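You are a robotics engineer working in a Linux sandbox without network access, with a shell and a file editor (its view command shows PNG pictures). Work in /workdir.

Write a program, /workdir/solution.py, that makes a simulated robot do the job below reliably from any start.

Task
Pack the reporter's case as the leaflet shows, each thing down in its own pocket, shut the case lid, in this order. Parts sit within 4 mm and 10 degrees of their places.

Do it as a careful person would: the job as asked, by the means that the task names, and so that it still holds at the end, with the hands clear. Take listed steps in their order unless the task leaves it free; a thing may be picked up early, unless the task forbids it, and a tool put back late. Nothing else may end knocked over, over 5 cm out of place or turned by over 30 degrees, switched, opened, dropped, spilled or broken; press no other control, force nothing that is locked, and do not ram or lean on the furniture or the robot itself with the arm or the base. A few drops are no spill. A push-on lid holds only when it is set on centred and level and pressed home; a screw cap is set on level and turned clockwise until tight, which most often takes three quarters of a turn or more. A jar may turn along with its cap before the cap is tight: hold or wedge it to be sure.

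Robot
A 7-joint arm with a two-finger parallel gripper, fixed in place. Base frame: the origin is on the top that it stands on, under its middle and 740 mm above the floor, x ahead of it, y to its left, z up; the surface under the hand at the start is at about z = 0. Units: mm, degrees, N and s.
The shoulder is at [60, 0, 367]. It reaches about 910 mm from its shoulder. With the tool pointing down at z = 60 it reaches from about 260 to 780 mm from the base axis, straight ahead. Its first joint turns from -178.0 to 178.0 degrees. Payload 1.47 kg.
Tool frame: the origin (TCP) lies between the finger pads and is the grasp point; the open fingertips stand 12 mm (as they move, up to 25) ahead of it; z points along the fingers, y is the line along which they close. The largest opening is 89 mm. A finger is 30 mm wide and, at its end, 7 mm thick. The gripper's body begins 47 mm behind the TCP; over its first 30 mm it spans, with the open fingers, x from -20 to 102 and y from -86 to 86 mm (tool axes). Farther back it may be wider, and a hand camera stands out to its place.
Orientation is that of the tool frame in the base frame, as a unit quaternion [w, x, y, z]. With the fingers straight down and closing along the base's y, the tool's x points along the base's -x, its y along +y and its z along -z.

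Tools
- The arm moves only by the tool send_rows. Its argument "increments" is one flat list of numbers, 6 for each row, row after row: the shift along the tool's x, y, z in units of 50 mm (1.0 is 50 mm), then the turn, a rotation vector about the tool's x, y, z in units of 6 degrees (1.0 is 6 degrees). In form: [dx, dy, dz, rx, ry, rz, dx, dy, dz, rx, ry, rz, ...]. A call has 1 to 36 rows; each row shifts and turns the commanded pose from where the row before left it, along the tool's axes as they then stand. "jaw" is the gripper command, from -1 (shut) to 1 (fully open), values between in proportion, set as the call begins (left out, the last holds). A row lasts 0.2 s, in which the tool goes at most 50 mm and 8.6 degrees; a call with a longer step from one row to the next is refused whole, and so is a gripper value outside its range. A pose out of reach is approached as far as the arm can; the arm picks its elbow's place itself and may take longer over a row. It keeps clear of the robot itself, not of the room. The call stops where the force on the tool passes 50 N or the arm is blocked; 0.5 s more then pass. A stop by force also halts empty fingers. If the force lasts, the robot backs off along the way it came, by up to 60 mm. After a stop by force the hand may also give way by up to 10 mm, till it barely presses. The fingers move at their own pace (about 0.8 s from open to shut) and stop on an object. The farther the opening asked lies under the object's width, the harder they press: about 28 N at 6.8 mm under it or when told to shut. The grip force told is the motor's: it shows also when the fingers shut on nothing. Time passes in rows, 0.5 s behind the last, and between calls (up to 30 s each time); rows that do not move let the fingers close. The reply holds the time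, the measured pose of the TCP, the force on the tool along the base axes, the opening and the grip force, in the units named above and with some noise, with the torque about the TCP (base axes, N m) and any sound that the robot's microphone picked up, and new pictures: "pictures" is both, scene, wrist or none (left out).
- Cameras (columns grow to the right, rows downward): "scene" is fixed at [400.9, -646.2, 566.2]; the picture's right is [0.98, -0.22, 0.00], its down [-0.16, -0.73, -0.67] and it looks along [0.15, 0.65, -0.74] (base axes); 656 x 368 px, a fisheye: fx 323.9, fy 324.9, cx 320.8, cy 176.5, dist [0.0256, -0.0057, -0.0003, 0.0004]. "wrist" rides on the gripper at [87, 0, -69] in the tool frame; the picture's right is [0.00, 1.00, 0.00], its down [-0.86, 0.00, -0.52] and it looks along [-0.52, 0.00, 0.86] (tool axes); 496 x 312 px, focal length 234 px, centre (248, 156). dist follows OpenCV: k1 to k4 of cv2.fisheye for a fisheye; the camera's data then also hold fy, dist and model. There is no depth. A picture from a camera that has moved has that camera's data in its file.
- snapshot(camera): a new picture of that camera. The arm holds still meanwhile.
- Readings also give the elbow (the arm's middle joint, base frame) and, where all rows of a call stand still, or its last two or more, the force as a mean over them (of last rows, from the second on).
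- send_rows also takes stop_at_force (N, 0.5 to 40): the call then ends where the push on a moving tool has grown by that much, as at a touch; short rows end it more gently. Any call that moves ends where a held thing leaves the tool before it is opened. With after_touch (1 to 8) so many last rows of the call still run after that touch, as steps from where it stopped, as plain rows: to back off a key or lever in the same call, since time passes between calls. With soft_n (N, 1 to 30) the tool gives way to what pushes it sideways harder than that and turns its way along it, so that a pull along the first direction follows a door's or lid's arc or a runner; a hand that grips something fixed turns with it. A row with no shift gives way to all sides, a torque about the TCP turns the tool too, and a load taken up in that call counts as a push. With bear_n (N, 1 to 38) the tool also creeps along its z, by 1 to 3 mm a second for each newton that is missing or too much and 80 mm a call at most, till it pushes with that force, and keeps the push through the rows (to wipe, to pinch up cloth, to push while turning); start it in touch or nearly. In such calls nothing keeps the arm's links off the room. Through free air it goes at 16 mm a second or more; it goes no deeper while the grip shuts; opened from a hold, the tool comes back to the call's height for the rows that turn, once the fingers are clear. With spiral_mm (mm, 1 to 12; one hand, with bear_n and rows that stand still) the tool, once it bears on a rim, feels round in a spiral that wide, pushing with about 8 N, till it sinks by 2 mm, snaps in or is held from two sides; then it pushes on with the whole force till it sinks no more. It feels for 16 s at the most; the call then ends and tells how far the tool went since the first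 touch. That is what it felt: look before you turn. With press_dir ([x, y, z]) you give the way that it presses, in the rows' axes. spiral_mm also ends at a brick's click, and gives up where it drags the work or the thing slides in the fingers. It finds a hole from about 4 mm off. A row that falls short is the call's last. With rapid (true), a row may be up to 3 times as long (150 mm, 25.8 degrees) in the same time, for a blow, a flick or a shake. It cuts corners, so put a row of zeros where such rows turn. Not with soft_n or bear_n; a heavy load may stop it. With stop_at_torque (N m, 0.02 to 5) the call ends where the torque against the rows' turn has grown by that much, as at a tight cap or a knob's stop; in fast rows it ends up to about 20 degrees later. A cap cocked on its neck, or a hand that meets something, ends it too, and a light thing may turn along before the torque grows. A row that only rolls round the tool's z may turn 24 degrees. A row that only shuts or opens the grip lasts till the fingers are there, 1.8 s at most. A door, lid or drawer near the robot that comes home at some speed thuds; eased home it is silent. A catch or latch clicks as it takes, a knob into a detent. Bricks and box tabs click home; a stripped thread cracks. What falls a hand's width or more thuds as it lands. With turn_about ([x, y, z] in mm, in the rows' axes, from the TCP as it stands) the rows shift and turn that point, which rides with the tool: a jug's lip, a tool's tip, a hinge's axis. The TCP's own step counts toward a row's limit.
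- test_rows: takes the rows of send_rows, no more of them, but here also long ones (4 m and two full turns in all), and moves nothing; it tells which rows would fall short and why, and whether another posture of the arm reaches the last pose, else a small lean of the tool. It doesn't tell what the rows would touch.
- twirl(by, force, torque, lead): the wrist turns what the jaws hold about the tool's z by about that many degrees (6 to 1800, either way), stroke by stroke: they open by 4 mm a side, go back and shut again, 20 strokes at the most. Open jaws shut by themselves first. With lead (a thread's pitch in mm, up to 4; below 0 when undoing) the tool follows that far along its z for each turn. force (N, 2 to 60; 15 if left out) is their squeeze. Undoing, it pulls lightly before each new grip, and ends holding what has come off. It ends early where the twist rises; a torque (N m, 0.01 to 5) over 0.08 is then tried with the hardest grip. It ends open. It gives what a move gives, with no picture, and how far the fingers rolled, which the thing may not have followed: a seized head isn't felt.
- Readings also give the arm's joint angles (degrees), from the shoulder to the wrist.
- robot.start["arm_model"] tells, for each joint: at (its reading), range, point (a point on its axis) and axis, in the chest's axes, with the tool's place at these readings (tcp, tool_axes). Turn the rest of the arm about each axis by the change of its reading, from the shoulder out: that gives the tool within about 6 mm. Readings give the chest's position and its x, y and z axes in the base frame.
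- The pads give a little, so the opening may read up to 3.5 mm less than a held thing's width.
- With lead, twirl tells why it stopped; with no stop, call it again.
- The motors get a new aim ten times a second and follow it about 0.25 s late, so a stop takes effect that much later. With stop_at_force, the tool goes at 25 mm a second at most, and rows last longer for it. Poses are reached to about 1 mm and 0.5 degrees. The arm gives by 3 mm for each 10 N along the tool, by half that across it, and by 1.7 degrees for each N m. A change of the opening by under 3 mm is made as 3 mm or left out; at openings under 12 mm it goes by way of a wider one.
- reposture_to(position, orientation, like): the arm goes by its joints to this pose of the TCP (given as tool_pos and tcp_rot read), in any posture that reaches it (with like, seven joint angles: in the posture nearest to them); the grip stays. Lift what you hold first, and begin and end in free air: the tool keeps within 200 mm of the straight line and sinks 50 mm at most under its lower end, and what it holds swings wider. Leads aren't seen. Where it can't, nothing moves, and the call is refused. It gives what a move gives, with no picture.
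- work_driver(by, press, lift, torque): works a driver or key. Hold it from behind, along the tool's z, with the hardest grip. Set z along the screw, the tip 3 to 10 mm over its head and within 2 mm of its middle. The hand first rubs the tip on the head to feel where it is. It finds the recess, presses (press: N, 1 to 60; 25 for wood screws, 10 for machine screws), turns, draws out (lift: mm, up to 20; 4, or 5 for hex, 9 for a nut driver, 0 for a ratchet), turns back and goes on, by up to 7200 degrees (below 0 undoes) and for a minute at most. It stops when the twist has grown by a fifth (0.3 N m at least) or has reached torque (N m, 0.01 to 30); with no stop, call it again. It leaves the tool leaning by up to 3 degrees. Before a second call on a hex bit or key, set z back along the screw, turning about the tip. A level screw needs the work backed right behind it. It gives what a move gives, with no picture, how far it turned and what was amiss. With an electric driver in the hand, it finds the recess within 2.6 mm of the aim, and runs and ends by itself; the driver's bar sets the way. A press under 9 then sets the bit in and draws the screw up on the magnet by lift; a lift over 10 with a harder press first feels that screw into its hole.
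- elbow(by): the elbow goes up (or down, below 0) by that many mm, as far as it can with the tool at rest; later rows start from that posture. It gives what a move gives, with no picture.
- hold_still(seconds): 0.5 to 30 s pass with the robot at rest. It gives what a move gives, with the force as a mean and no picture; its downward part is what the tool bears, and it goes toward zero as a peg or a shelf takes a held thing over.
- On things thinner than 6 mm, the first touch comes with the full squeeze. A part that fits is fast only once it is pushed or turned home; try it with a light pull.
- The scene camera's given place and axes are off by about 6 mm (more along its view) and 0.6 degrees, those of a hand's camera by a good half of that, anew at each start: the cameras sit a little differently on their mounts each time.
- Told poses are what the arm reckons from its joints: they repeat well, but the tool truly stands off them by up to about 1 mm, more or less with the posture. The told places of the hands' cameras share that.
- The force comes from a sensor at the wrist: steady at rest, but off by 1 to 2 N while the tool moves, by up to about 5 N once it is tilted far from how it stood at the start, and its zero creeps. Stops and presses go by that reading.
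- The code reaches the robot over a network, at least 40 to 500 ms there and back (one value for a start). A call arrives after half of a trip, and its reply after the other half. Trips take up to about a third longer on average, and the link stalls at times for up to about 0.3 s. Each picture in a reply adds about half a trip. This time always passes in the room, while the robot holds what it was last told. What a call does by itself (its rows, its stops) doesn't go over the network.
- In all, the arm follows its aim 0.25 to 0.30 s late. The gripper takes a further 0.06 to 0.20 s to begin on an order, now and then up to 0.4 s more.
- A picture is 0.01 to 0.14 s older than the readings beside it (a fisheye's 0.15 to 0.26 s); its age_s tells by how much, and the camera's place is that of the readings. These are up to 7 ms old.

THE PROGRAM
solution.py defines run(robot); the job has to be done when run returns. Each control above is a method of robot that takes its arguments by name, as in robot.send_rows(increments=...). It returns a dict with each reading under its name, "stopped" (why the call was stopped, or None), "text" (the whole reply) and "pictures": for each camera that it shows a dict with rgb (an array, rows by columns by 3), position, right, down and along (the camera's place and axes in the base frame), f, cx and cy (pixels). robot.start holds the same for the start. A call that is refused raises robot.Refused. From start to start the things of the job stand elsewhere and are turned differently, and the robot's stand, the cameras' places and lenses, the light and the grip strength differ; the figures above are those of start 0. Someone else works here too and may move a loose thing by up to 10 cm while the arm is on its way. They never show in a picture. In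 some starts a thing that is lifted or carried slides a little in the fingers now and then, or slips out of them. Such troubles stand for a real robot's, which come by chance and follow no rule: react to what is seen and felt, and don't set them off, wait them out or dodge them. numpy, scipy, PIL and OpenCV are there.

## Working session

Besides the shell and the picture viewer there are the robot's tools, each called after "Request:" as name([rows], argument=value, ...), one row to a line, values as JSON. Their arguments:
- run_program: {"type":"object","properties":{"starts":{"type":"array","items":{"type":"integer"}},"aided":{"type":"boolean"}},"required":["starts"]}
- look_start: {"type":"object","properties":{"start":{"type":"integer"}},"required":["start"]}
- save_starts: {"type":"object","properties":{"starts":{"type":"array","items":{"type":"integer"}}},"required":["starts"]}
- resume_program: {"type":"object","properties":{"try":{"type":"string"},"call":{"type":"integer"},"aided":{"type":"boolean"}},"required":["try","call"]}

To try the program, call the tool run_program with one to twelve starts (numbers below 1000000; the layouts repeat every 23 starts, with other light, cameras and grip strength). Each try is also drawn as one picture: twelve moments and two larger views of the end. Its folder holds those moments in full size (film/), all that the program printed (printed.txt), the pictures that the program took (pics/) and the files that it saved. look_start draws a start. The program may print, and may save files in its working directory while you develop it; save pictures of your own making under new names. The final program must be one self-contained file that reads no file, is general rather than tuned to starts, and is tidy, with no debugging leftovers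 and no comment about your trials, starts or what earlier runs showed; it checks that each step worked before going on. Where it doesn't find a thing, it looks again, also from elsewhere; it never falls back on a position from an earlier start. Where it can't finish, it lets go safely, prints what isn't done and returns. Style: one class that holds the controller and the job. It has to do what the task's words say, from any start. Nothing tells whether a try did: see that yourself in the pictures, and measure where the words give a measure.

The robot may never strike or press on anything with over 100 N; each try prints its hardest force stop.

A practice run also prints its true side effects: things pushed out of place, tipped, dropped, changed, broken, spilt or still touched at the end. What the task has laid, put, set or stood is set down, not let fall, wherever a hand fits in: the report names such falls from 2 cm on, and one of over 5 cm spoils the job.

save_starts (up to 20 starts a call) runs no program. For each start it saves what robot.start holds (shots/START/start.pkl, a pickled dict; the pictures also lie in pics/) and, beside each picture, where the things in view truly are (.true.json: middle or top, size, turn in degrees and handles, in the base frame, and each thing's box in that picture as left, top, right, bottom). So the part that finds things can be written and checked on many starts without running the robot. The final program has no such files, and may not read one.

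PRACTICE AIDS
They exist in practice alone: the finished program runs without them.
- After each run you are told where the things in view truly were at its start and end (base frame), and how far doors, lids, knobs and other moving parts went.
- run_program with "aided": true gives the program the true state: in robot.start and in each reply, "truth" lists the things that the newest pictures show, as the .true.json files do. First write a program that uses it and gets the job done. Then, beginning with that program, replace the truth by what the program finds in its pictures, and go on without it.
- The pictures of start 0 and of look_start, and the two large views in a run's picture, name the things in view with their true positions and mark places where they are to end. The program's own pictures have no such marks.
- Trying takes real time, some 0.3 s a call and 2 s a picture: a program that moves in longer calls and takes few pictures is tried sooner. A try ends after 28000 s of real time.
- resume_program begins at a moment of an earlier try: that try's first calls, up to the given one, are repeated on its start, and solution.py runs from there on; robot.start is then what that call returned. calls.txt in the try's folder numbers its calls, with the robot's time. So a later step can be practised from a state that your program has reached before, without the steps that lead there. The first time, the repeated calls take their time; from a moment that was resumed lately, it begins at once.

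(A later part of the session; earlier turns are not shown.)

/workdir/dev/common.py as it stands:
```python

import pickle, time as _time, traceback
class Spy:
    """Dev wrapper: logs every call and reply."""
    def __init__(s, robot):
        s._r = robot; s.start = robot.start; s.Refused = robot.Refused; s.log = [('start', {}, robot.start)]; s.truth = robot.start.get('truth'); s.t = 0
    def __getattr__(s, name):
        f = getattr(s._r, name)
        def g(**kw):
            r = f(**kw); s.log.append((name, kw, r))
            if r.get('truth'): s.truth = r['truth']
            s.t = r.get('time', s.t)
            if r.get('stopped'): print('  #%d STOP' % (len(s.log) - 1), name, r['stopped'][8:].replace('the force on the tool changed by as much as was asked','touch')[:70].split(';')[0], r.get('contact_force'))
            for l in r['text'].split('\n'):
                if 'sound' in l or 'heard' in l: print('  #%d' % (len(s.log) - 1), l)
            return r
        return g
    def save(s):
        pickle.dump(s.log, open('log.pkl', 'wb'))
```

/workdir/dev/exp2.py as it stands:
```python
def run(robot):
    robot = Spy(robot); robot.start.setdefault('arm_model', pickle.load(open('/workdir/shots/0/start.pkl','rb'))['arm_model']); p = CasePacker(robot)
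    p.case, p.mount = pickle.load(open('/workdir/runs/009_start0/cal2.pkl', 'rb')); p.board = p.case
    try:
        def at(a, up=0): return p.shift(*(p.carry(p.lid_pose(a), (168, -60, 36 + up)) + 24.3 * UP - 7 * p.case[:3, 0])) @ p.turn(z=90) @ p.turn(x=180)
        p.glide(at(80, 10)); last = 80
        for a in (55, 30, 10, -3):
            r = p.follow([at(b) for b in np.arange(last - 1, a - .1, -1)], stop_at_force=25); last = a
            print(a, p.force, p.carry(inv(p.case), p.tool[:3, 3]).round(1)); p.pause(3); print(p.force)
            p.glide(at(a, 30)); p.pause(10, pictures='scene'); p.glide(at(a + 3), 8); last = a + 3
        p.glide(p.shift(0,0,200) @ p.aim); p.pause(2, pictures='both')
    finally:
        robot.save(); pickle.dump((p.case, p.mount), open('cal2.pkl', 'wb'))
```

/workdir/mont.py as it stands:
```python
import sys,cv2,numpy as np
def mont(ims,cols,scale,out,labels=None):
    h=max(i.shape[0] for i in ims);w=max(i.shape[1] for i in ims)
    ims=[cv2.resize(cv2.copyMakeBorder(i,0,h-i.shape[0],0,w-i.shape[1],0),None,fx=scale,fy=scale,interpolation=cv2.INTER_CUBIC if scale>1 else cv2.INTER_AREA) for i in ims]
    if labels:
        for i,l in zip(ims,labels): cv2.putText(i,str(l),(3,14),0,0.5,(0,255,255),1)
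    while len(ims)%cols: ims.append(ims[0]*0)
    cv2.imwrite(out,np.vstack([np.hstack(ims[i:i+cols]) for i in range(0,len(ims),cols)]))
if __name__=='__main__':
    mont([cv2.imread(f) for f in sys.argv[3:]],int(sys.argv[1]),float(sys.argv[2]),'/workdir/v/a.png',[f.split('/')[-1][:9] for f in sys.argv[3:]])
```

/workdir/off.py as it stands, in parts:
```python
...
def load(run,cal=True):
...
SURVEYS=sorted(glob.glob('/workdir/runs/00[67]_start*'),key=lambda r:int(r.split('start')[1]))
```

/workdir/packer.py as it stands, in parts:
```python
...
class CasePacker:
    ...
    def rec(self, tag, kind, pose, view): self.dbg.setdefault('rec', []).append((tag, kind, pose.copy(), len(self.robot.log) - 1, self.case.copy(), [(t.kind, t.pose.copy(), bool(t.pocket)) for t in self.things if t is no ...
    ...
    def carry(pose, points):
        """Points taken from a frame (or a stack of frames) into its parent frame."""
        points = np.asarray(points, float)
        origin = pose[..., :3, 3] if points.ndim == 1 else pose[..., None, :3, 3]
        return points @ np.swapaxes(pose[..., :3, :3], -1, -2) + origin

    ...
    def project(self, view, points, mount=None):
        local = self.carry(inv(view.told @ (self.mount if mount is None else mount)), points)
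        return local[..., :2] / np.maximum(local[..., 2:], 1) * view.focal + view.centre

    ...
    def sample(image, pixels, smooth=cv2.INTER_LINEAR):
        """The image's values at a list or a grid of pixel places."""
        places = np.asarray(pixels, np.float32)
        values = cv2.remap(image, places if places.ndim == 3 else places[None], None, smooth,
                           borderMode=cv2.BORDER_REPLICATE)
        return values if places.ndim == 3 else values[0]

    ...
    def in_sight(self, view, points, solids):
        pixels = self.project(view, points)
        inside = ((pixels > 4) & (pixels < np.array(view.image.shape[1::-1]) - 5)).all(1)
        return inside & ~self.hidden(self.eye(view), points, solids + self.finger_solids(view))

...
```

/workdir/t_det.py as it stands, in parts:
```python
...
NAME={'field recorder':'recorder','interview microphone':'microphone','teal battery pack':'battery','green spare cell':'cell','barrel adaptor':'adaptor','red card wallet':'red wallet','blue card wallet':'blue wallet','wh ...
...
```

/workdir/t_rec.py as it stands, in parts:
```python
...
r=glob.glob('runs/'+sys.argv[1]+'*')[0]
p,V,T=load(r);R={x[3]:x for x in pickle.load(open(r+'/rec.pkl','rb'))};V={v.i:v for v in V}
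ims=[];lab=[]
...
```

View /workdir/v/a.png

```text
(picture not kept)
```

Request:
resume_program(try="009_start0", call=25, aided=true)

```text
start 0: the program ran to its end; ended at 109 s after 23 calls; force stops 0; side effects: none; picture: runs/010_start0/film.png
truly, at the start (base frame, mm): field recorder middle [500.0, -604.0, 25.0], turned -82.0 degrees; interview microphone middle [329.0, -520.0, 26.0], turned 90.0 degrees; teal battery pack middle [392.0, -456.0, 25.0], turned -68.0 degrees; green spare cell middle [216.0, -454.0, 25.0], turned -16.0 degrees; green spare cell middle [216.0, -598.0, 25.0], turned -127.0 degrees; green spare cell middle [294.0, -565.0, 35.0], turned 32.0 degrees; green spare cell middle [390.0, -573.0, 35.0], turned 99.0 degrees; barrel adaptor middle [384.0, -29.0, 36.0], turned -97.0 degrees; barrel adaptor middle [434.0, 85.0, 36.0], turned 35.0 degrees; barrel adaptor middle [265.0, 95.0, 40.0], turned 90.0 degrees; red card wallet middle [502.0, 205.0, 16.0], turned 175.0 degrees; blue card wallet middle [310.0, 199.0, 16.0], turned -4.0 degrees; white card wallet middle [454.0, 147.0, 31.0], turned -179.0 degrees; gaffer tape roll middle [521.0, 110.0, 23.0], turned -52.0 degrees; purple earphone pod middle [400.0, 160.0, 23.0], turned -86.0 degrees; yellow wind muff middle [532.0, 25.0, 33.0], turned -62.0 degrees
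truly, at the end (base frame, mm): field recorder middle [500.0, -604.0, 25.0], turned -82.0 degrees; interview microphone middle [329.0, -520.0, 26.0], turned 90.0 degrees; teal battery pack middle [392.0, -456.0, 25.0], turned -68.0 degrees; green spare cell middle [216.0, -454.0, 25.0], turned -16.0 degrees; green spare cell middle [216.0, -598.0, 25.0], turned -127.0 degrees; green spare cell middle [294.0, -565.0, 35.0], turned 32.0 degrees; green spare cell middle [390.0, -573.0, 35.0], turned 99.0 degrees; barrel adaptor middle [384.0, -29.0, 36.0], turned -97.0 degrees; barrel adaptor middle [434.0, 85.0, 36.0], turned 35.0 degrees; barrel adaptor middle [265.0, 95.0, 40.0], turned 90.0 degrees; blue card wallet middle [310.0, 199.0, 16.0], turned -4.0 degrees; white card wallet middle [454.0, 147.0, 31.0], turned -179.0 degrees; purple earphone pod middle [400.0, 160.0, 23.0], turned -86.0 degrees; yellow wind muff middle [532.0, 25.0, 33.0], turned -62.0 degrees; news cube middle [389.0, 57.0, 27.0], turned -94.0 degrees; case lid middle [393.0, -235.0, 74.0], turned to -0.0 degrees (shut 0.0, open 105.0)
truly, parts that move: case lid turns from 0 (shut) to 105 (open) degrees: 2.5 at the start, -0 to 2.5 on the way, -0 at the end
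55 [0.1 0.  0.1] [-33.4 -59.8 232.3]
[0.2 0.  0.3]
30 [ 0.  -0.1  0.3] [ 27.1 -59.4 189.7]
[0.1 0.  0.2]
10 [ 0.1 -0.2  0.3] [ 58.5 -59.6 138.9]
[ 0.  -0.1  0.5]
  #17 heard: click
-3 [-3.   2.3  8.4] [ 69.1 -60.  105.6]
[-2.8  2.1  8.3]
```

```bash
cd /workdir
ls runs/010_start0/pics; python3 mont.py 2 1 runs/010_start0/pics/*_scene.png; python3 - <<'E'
import pickle
L=pickle.load(open('/workdir/runs/010_start0/log.pkl','rb'))
print(L[17][2]['text'], L[17][2].keys())
E
```

```text
034_scene.json
034_scene.png
034_wrist.json
034_wrist.png
040_scene.json
040_scene.png
046_scene.json
046_scene.png
052_scene.json
052_scene.png
058_scene.json
058_scene.png
061_scene.json
061_scene.png
061_wrist.json
061_wrist.png
time: 98.8
tool_pos: [454.0, -295.0, 105.6]
tcp_rot: [-0.001, 0.707, 0.707, -0.001]
contact_force: [-3.0, 2.3, 8.4]
torque: [0.12, 0.06, 0.01]
grip_width: 0.0
grip_force: 22.4
joint angles: [-47.2, 26.4, 10.2, 123.3, -8.8, 31.0, -120.5]
elbow: [186.9, -123.0, 606.8]
joints allow a turn about the tool's z of: [340.0, -90.0]
chest position: [0.1, 0.1, 367.0]
chest axes: [[1.0, 0.0, 0.0001], [0.0, 1.0, -0.0001], [-0.0001, 0.0001, 1.0]]
heard: click dict_keys(['stopped', 'text', 'time', 'tool_pos', 'tcp_rot', 'contact_force', 'torque', 'grip_width', 'grip_force', 'joint angles', 'elbow', "joints allow a turn about the tool's z of", 'chest position', 'chest axes', 'heard', 'truth', 'pictures'])
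```

View /workdir/v/a.png

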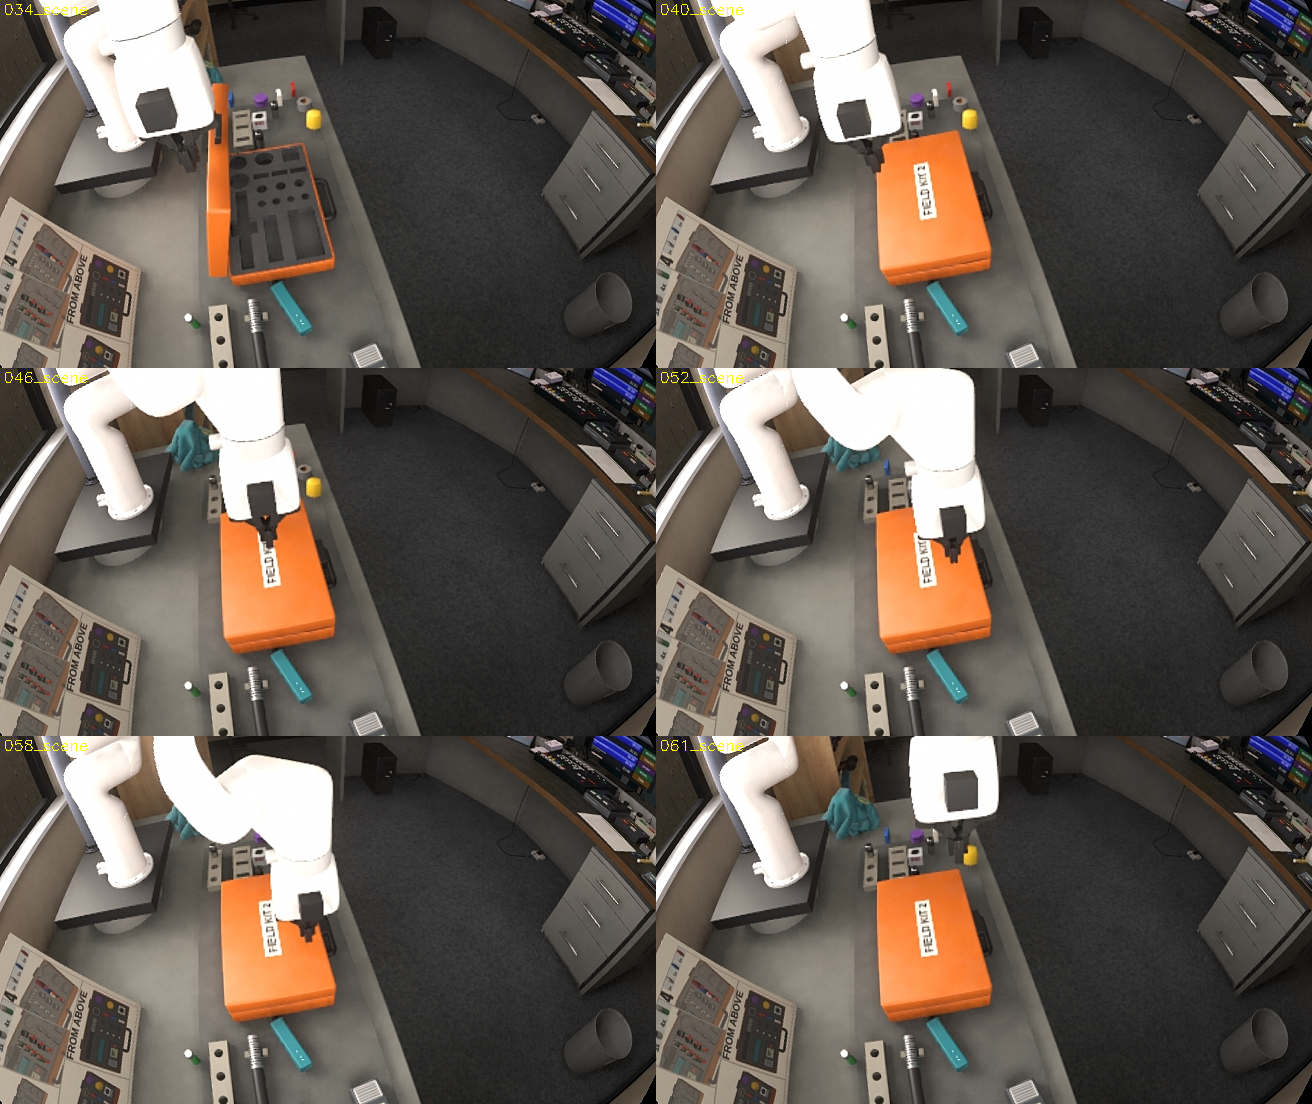

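```bash
cd /workdir; cat > t_x.py <<'E'
from off import *
from t_det import NAME
r='runs/008_start3'
p,V,T=load(r);R={x[3]:x for x in pickle.load(open(r+'/rec.pkl','rb'))};V={v.i:v for v in V}
for i,(tag,k,pose,_,case,th) in R.items():
    if tag=='hover':
        t=min([t for t in V[i].truth if NAME.get(t['name'])==k]+[dict(centre=[0,0,0],tilt=0,yaw=0)],key=lambda t:norm(t['centre']-pose[:3,3]))
        print(i,k,(t['centre']-pose[:3,3]).round(1),t['tilt'],t['yaw'],V[i].tool[:3,0].round(2))
L=[];W=[]
for r in SURVEYS:
    p,V,T=load(r)
    g=np.stack(np.meshgrid(np.arange(-110,120,.25)+.125,np.arange(-170,170,.25)+.125,50,indexing='ij'),-1)[:,:,0]
    for v in V[1:4]:
        P=p.carry(p.case,g);w=p.in_sight(v,P[::4,::4].reshape(-1,3),[]).reshape(230,340).repeat(4,0).repeat(4,1)[...,None]
        L.append(w*p.sample(v.image,p.project(v,P)));W.append(w*1.)
    L=[sum(L)];W=[sum(W)]
A=L[0]/(W[0]+1e-6);cv2.imwrite('v/a.png',np.clip(A[:,:,::-1]*90,0,255))
def edges(prof,x0):
    d=np.gradient(ndimage.gaussian_filter1d(prof,1.5,axis=0),axis=0);s=norm(d,axis=1)
    return [(round(x0+.25*i,1),round(float(np.sign(d[i].sum())*s[i]*100),1)) for i in range(1,len(s)-1) if s[i]>s[i-1] and s[i]>=s[i+1] and s[i]>.012]
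print(edges(A[:,1030:1060].mean(1),-109.9),edges(A[520:545].mean(0),-169.9))
E
OMP_NUM_THREADS=1 python3 t_x.py
```

```text
55 battery [-0.3 -0.6  0.1] 1 90.0 [-0. -1. -0.]
76 microphone [ 0.2 -0.1 -0.3] 8 90.0 [ 0.   -1.   -0.01]
97 recorder [ 0.7 -0.4 -0.1] 1 90.0 [-0.   -0.99  0.13]
118 cell [ 0.2  0.3 -1.1] 1 18.0 [-0.65 -0.76  0.  ]
138 cell [-0.5  0.8 -0.6] 0 132.0 [-0.98  0.18  0.  ]
347 adaptor [ 0.1  0.7 -0. ] 1 17.0 [ 0.49 -0.86 -0.13]
366 adaptor [ 0.2 -0.4  1.1] 1 52.0 [ 0.99  0.   -0.13]
382 adaptor [ 0.3 -0.3  0. ] 0 -27.0 [ 0.97 -0.   -0.26]
401 white wallet [ 1.  0. -4.] 1 90.0 [-0.97  0.    0.26]
422 blue wallet [-5.3  0.1 12.7] 10 90.0 [ 0.99 -0.01 -0.13]
443 red wallet [ 0.4 -0.4 27.3] 7 90.0 [ 0.99 -0.01 -0.13]
464 cube [-450.1  111.1  -72. ] 0 0 [-1.    0.01  0.  ]
583 pod [-1.7  0.3 -0.9] 3 -143.0 [ 0.91 -0.33 -0.26]
604 tape [ 0.5  1.5 15.6] 15 65.0 [ 0.63  0.74 -0.25]
[(-105.9, 1.3), (-100.2, -8.7), (-98.4, 6.4), (-96.2, -9.1), (-90.4, 20.6), (-86.9, -7.0), (-84.7, -7.0), (95.8, 16.3), (100.6, -17.7), (104.3, -3.0)] [(-156.2, 20.5), (-152.9, -14.3), (-8.2, -5.3), (1.8, 5.1), (26.1, -8.6), (28.3, -4.9), (44.3, 6.8), (66.6, -14.6), (76.1, 3.5), (80.6, 13.2), (113.1, -3.6), (116.8, -2.4), (125.8, 1.3), (130.3, 3.5), (135.1, 3.4), (150.8, 16.5), (155.8, -17.9)][ WARN:0@7.399] global loadsave.cpp:1063 imwrite_ Unsupported depth image for selected encoder is fallbacked to CV_8U.
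```

View /workdir/v/a.png

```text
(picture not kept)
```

```bash
cd /workdir && ls && wc -l src/*.py && cat build.sh && cat src/00_head.py
```

```text
__pycache__
build.sh
cam.py
dev
fitcase.py
mont.py
off.py
ortho.py
packer.py
pics
runs
shots
solution.py
src
start0
t_avg.py
t_case.py
t_crop.py
t_dbg.py
t_det.py
t_lay.py
t_plan.py
t_prof.py
t_rec.py
t_x.py
tr.py
v
  149 src/00_head.py
  114 src/10_geom.py
  106 src/20_arm.py
  106 src/30_move.py
  126 src/40_see.py
  143 src/50_case.py
  348 src/60_parts.py
  145 src/70_plan.py
  145 src/80_job.py
 1382 total
#!/bin/bash
# usage: build.sh [dev tail]   (no argument: final, DEV lines stripped)
cd /workdir
cat src/[0-8]*.py > packer.py
if [ -n "$1" ]; then cat packer.py dev/common.py "$1" > solution.py; else cat packer.py src/99_tail.py | grep -v '# DEV$' > solution.py; fi
python3 -m py_compile solution.py
"""Packs the reporter's case as its leaflet shows and shuts the lid.

Lengths are in mm, angles in degrees, poses are 4 x 4 matrices. The case frame lies on the table
under the case, with x from the hinge to the handle and y along the hinge.
"""
from functools import lru_cache
from itertools import islice, product
from types import SimpleNamespace as Record

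import cv2
import numpy as np
from numpy.linalg import inv, norm
from scipy import ndimage
from scipy.spatial.transform import Rotation

UP = np.array([0.0, 0.0, 1.0])

# The arm: upper arm and forearm as (offset, length), then the wrist, the hand and its camera.
UPPER_ARM, FOREARM = (52.5, 293.0), (-77.5, 342.5)
WRIST_OFFSET, HAND_LENGTH = 76.0, 247.0
FULL_OPENING = 89.0

# The case and the board that it stands on.
BOARD_TOP, RACK_FLOOR, CRADLE_FLOOR, RACK_TOP, FOAM_TOP = 10.0, 14.0, 15.7, 28.0, 48.0
BOARD_SIZE = (314.0, 800.0)
CASE_MIDDLE, CASE_SIZE = (5.0, 0.0, 29.25), (190.0, 310.0, 38.5)
HINGE, LID_OPEN = (-94.0, 0.0, 50.0), 105.0
LID_PARTS = [((99, 0, 18), (190, 310, 36)), ((202, 0, 17), (16, 70, 14))]
RACKS = [((-120, -280, 19), (34, 170, 18)), ((-120, 280, 19), (36, 150, 18)),
         ((-45, 280, 19), (50, 150, 18))]
CRADLE = [((-56, -226, 19), (37, 12, 18)), ((-56, -344, 19), (37, 12, 18))]
NOTCH = [(0, 0, (300, 500, 68)), (-46, 0, (40, 400, 96)), (96, 0, (140, 400, 96)),
         (0, -68, (80, 100, 96)), (0, 118, (80, 200, 96))]

# Where the parts lie, beside the case, as (x from, x to, y from, y to), and how high they are carried.
SIDES = [(-215, 190, -450, -160), (-160, 190, 160, 480)]
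EVERYWHERE = (-280, 200, -560, 560)
CARRY_HEIGHT = 88.0

# How far the hand stands back before it takes a part, and how much wider it opens to let go.
APPROACH, RELEASE = 48.0, 4.0

# The parts, in their own frames: z is the axis of a round part and points up in a packed box.
SHAPES = {
    "battery": ("box", (100, 24, 30)), "microphone": ("round", (21, 21, 180)),
    "recorder": ("box", (108, 50, 30)), "cell": ("round", (14, 14, 49)),
    "adaptor": ("round", (19, 19, 52)), "white wallet": ("box", (32, 12, 42)),
    "blue wallet": ("box", (32, 12, 42)), "red wallet": ("box", (32, 12, 42)),
    "cube": ("box", (38, 38, 34)), "muff": ("round", (40, 40, 46)),
    "pod": ("round", (40, 40, 26)), "tape": ("round", (42, 42, 25)),
}

# How the parts look: the profiles (z, radius) of those that taper, and the bevels of the boxes.
PROFILES = {
    "microphone": [(-90, 10), (30, 10), (31, 10.5), (90, 10.5)],
    "muff": [(-23, 16.5), (-18, 20), (13, 20), (23, 16)],
    "pod": [(-13, 17.5), (-11, 19.7), (10.5, 20), (13, 18)],
}
BEVELS = {"recorder": 2.0, "battery": 1.5}

# Printed edges, each with 1 where it is lighter inside or above, -1 where darker and 0 where either:
# panels (x from, x to, half width) and discs (x, radius) on the top, and bands (z) round the side.
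PANELS = {"recorder": [(-51, -22, 20, 1), (-11.2, 28.2, 17.3, 1)]}
DISCS = {"recorder": [(39.3, 7, 0)], "cube": [(0, 11, -1)], "tape": [(0, 11, -1)], "adaptor": [(0, 7.7, -1)]}
BANDS = {"adaptor": [(3.7, -1), (15, 1)], "cell": [(10.7, 0)], "microphone": [(30, 1)]}


def ring(radius, z):
    return [(radius * np.cos(a), radius * np.sin(a), z) for a in np.arange(8) * np.pi / 4]


def flank(radius, *heights):
    return [(radius * np.cos(a), radius * np.sin(a), z) for z in heights for a in (-0.7, 0, 0.7)]


# The tones seen at points of a part, and contrasts as (face, dark points, light points).
# A round part is taken with its x towards the camera.
PLAIN = {"battery": "teal", "white wallet": "white", "blue wallet": "blue", "red wallet": "red",
         "muff": "yellow", "pod": "purple"}
TONES = {
    **{kind: [(tone, np.array(list(product((-0.27, 0.27), repeat=3))) * SHAPES[kind][1])]
       for kind, tone in PLAIN.items()},
    "recorder": [("red", [(39, 0, 15)])],
    "microphone": [("grey", [(0, 0, z) for z in range(-75, 80, 25)])],
    "cell": [("green", flank(5, -18, -10, -2, 5)), ("grey", [(0, 0, 22)])],
    "adaptor": [("grey", [(0, 0, -15), (0, 0, 5), (0, 0, 22)])],
    "cube": [("white", ring(15, 17))],
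    "tape": [("grey", ring(17, 12.5)), ("core", ring(7, 12.5))],
}
CONTRASTS = {
    "recorder": [((0, 0, 1), [(x, y, 15) for x in (-16.5, -16.5, 33) for y in (-13, 13)],
                  [(x, y, 15) for x in (-30, -5, 22) for y in (-13, 13)])],
    "microphone": [((1, 0, 0), flank(10, -70, -30, 0, 22), flank(10, 35, 50, 70, 85))],
    "adaptor": [((0, 0, 1), ring(5.8, 26), ring(8.8, 26)), ((0, 0, 1), ring(13, 26), ring(8.8, 26)),
                ((1, 0, 0), flank(9.5, 7, 9, 12), flank(9.5, -15, -1, 20))],
    "cube": [((0, 0, 1), ring(6, 17), ring(15, 17))],
    "tape": [((0, 0, 1), ring(6, 12.5), ring(17, 12.5))],
}

# Contrasts too fine to search by, which tell a part's ends apart: a battery's dots, a wallet's seam.
SEAM = [(face, [(x, y, z) for z in (11, 11)], [(x, y, z) for z in (8, 14)])
        for x, y, face in [(16 * s, y, (s, 0, 0)) for s in (-1, 1) for y in (-2, 0, 2)]
        + [(x, 6 * s, (0, s, 0)) for s in (-1, 1) for x in range(-12, 13, 4)]]
FINE_MARKS = {
    **{kind: SEAM for kind in SHAPES if "wallet" in kind},
    "battery": [((0, 0, 1), [(x, 6, 15) for x in range(20, 39, 2)], [(x, 0, 15) for x in range(20, 39, 2)])],
}

# What a search for a part looks for first: a tone, or else many edges, at this point of it.
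CUES = {**{kind: (tone, (0, 0, 0)) for kind, tone in PLAIN.items()},
        "recorder": ("red", (39, 0, 15)), "microphone": (None, (0, 0, 60)), "cell": ("green", (0, 0, -6)),
        "adaptor": (None, (0, 0, 20)), "cube": (None, (0, 0, 15)), "tape": (None, (0, 0, 10))}
HUES = {"red": (2, 14), "yellow": (54, 26), "green": (128, 40), "teal": (186, 22), "blue": (217, 22),
        "purple": (275, 30), "core": (28, 25)}

# The leaflet's steps: for each pocket its part, its middle (x, y) and the height of its floor.
LEAFLET = [
    [("battery", -3, -86, 34), ("microphone", -55, -52, 34), ("recorder", 59, -86, 34)],
    [("cell", x, -3, 20) for x in (-15, 15, 45, 75)] + [("adaptor", x, 35, 20) for x in (-11, 29, 69)],
    [("white wallet", 73, 73, 26), ("blue wallet", 32, 73, 26), ("red wallet", -9, 73, 26)],
    [("cube", 65, 124, 32), ("muff", 3, 124, 24), ("pod", -57, 124, 37), ("tape", -57, 68, 37)],
]


class CasePacker:
    """The controller and the job."""

    def __init__(self, robot):
        self.robot = robot
        model = robot.start["arm_model"]
        self.shoulder = np.add(robot.start["chest position"], model["point"][0])
        self.joint_range = np.array(model["range"], float)
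        self.note(robot.start)
        self.aim = self.tool.copy()
        self.mount = np.eye(4)
        self.first_view = self.make_view(robot.start["pictures"]["wrist"])
        self.lens = inv(self.tool) @ self.first_view.told
        self.case = self.board = None
        self.lid_angle = LID_OPEN
        self.things = []
        self.held = None
        self.views = []
        self.steps = [[Record(kind=kind, x=x, y=y, floor=floor, thing=None)
                       for kind, x, y, floor in step] for step in LEAFLET]
        self.pockets = [pocket for step in self.steps for pocket in step]

    def say(self, *a): print('[%s]' % (len(getattr(self.robot, 'log', 'x')) - 1), *[np.round(x, 2).tolist() if isinstance(x, (float, np.ndarray, np.floating)) else x for x in a])  # DEV
    dbg = {}  # DEV
    def rec(self, tag, kind, pose, view): self.dbg.setdefault('rec', []).append((tag, kind, pose.copy(), len(self.robot.log) - 1, self.case.copy(), [(t.kind, t.pose.copy(), bool(t.pocket)) for t in self.things if t is not self.held]))  # DEV
```

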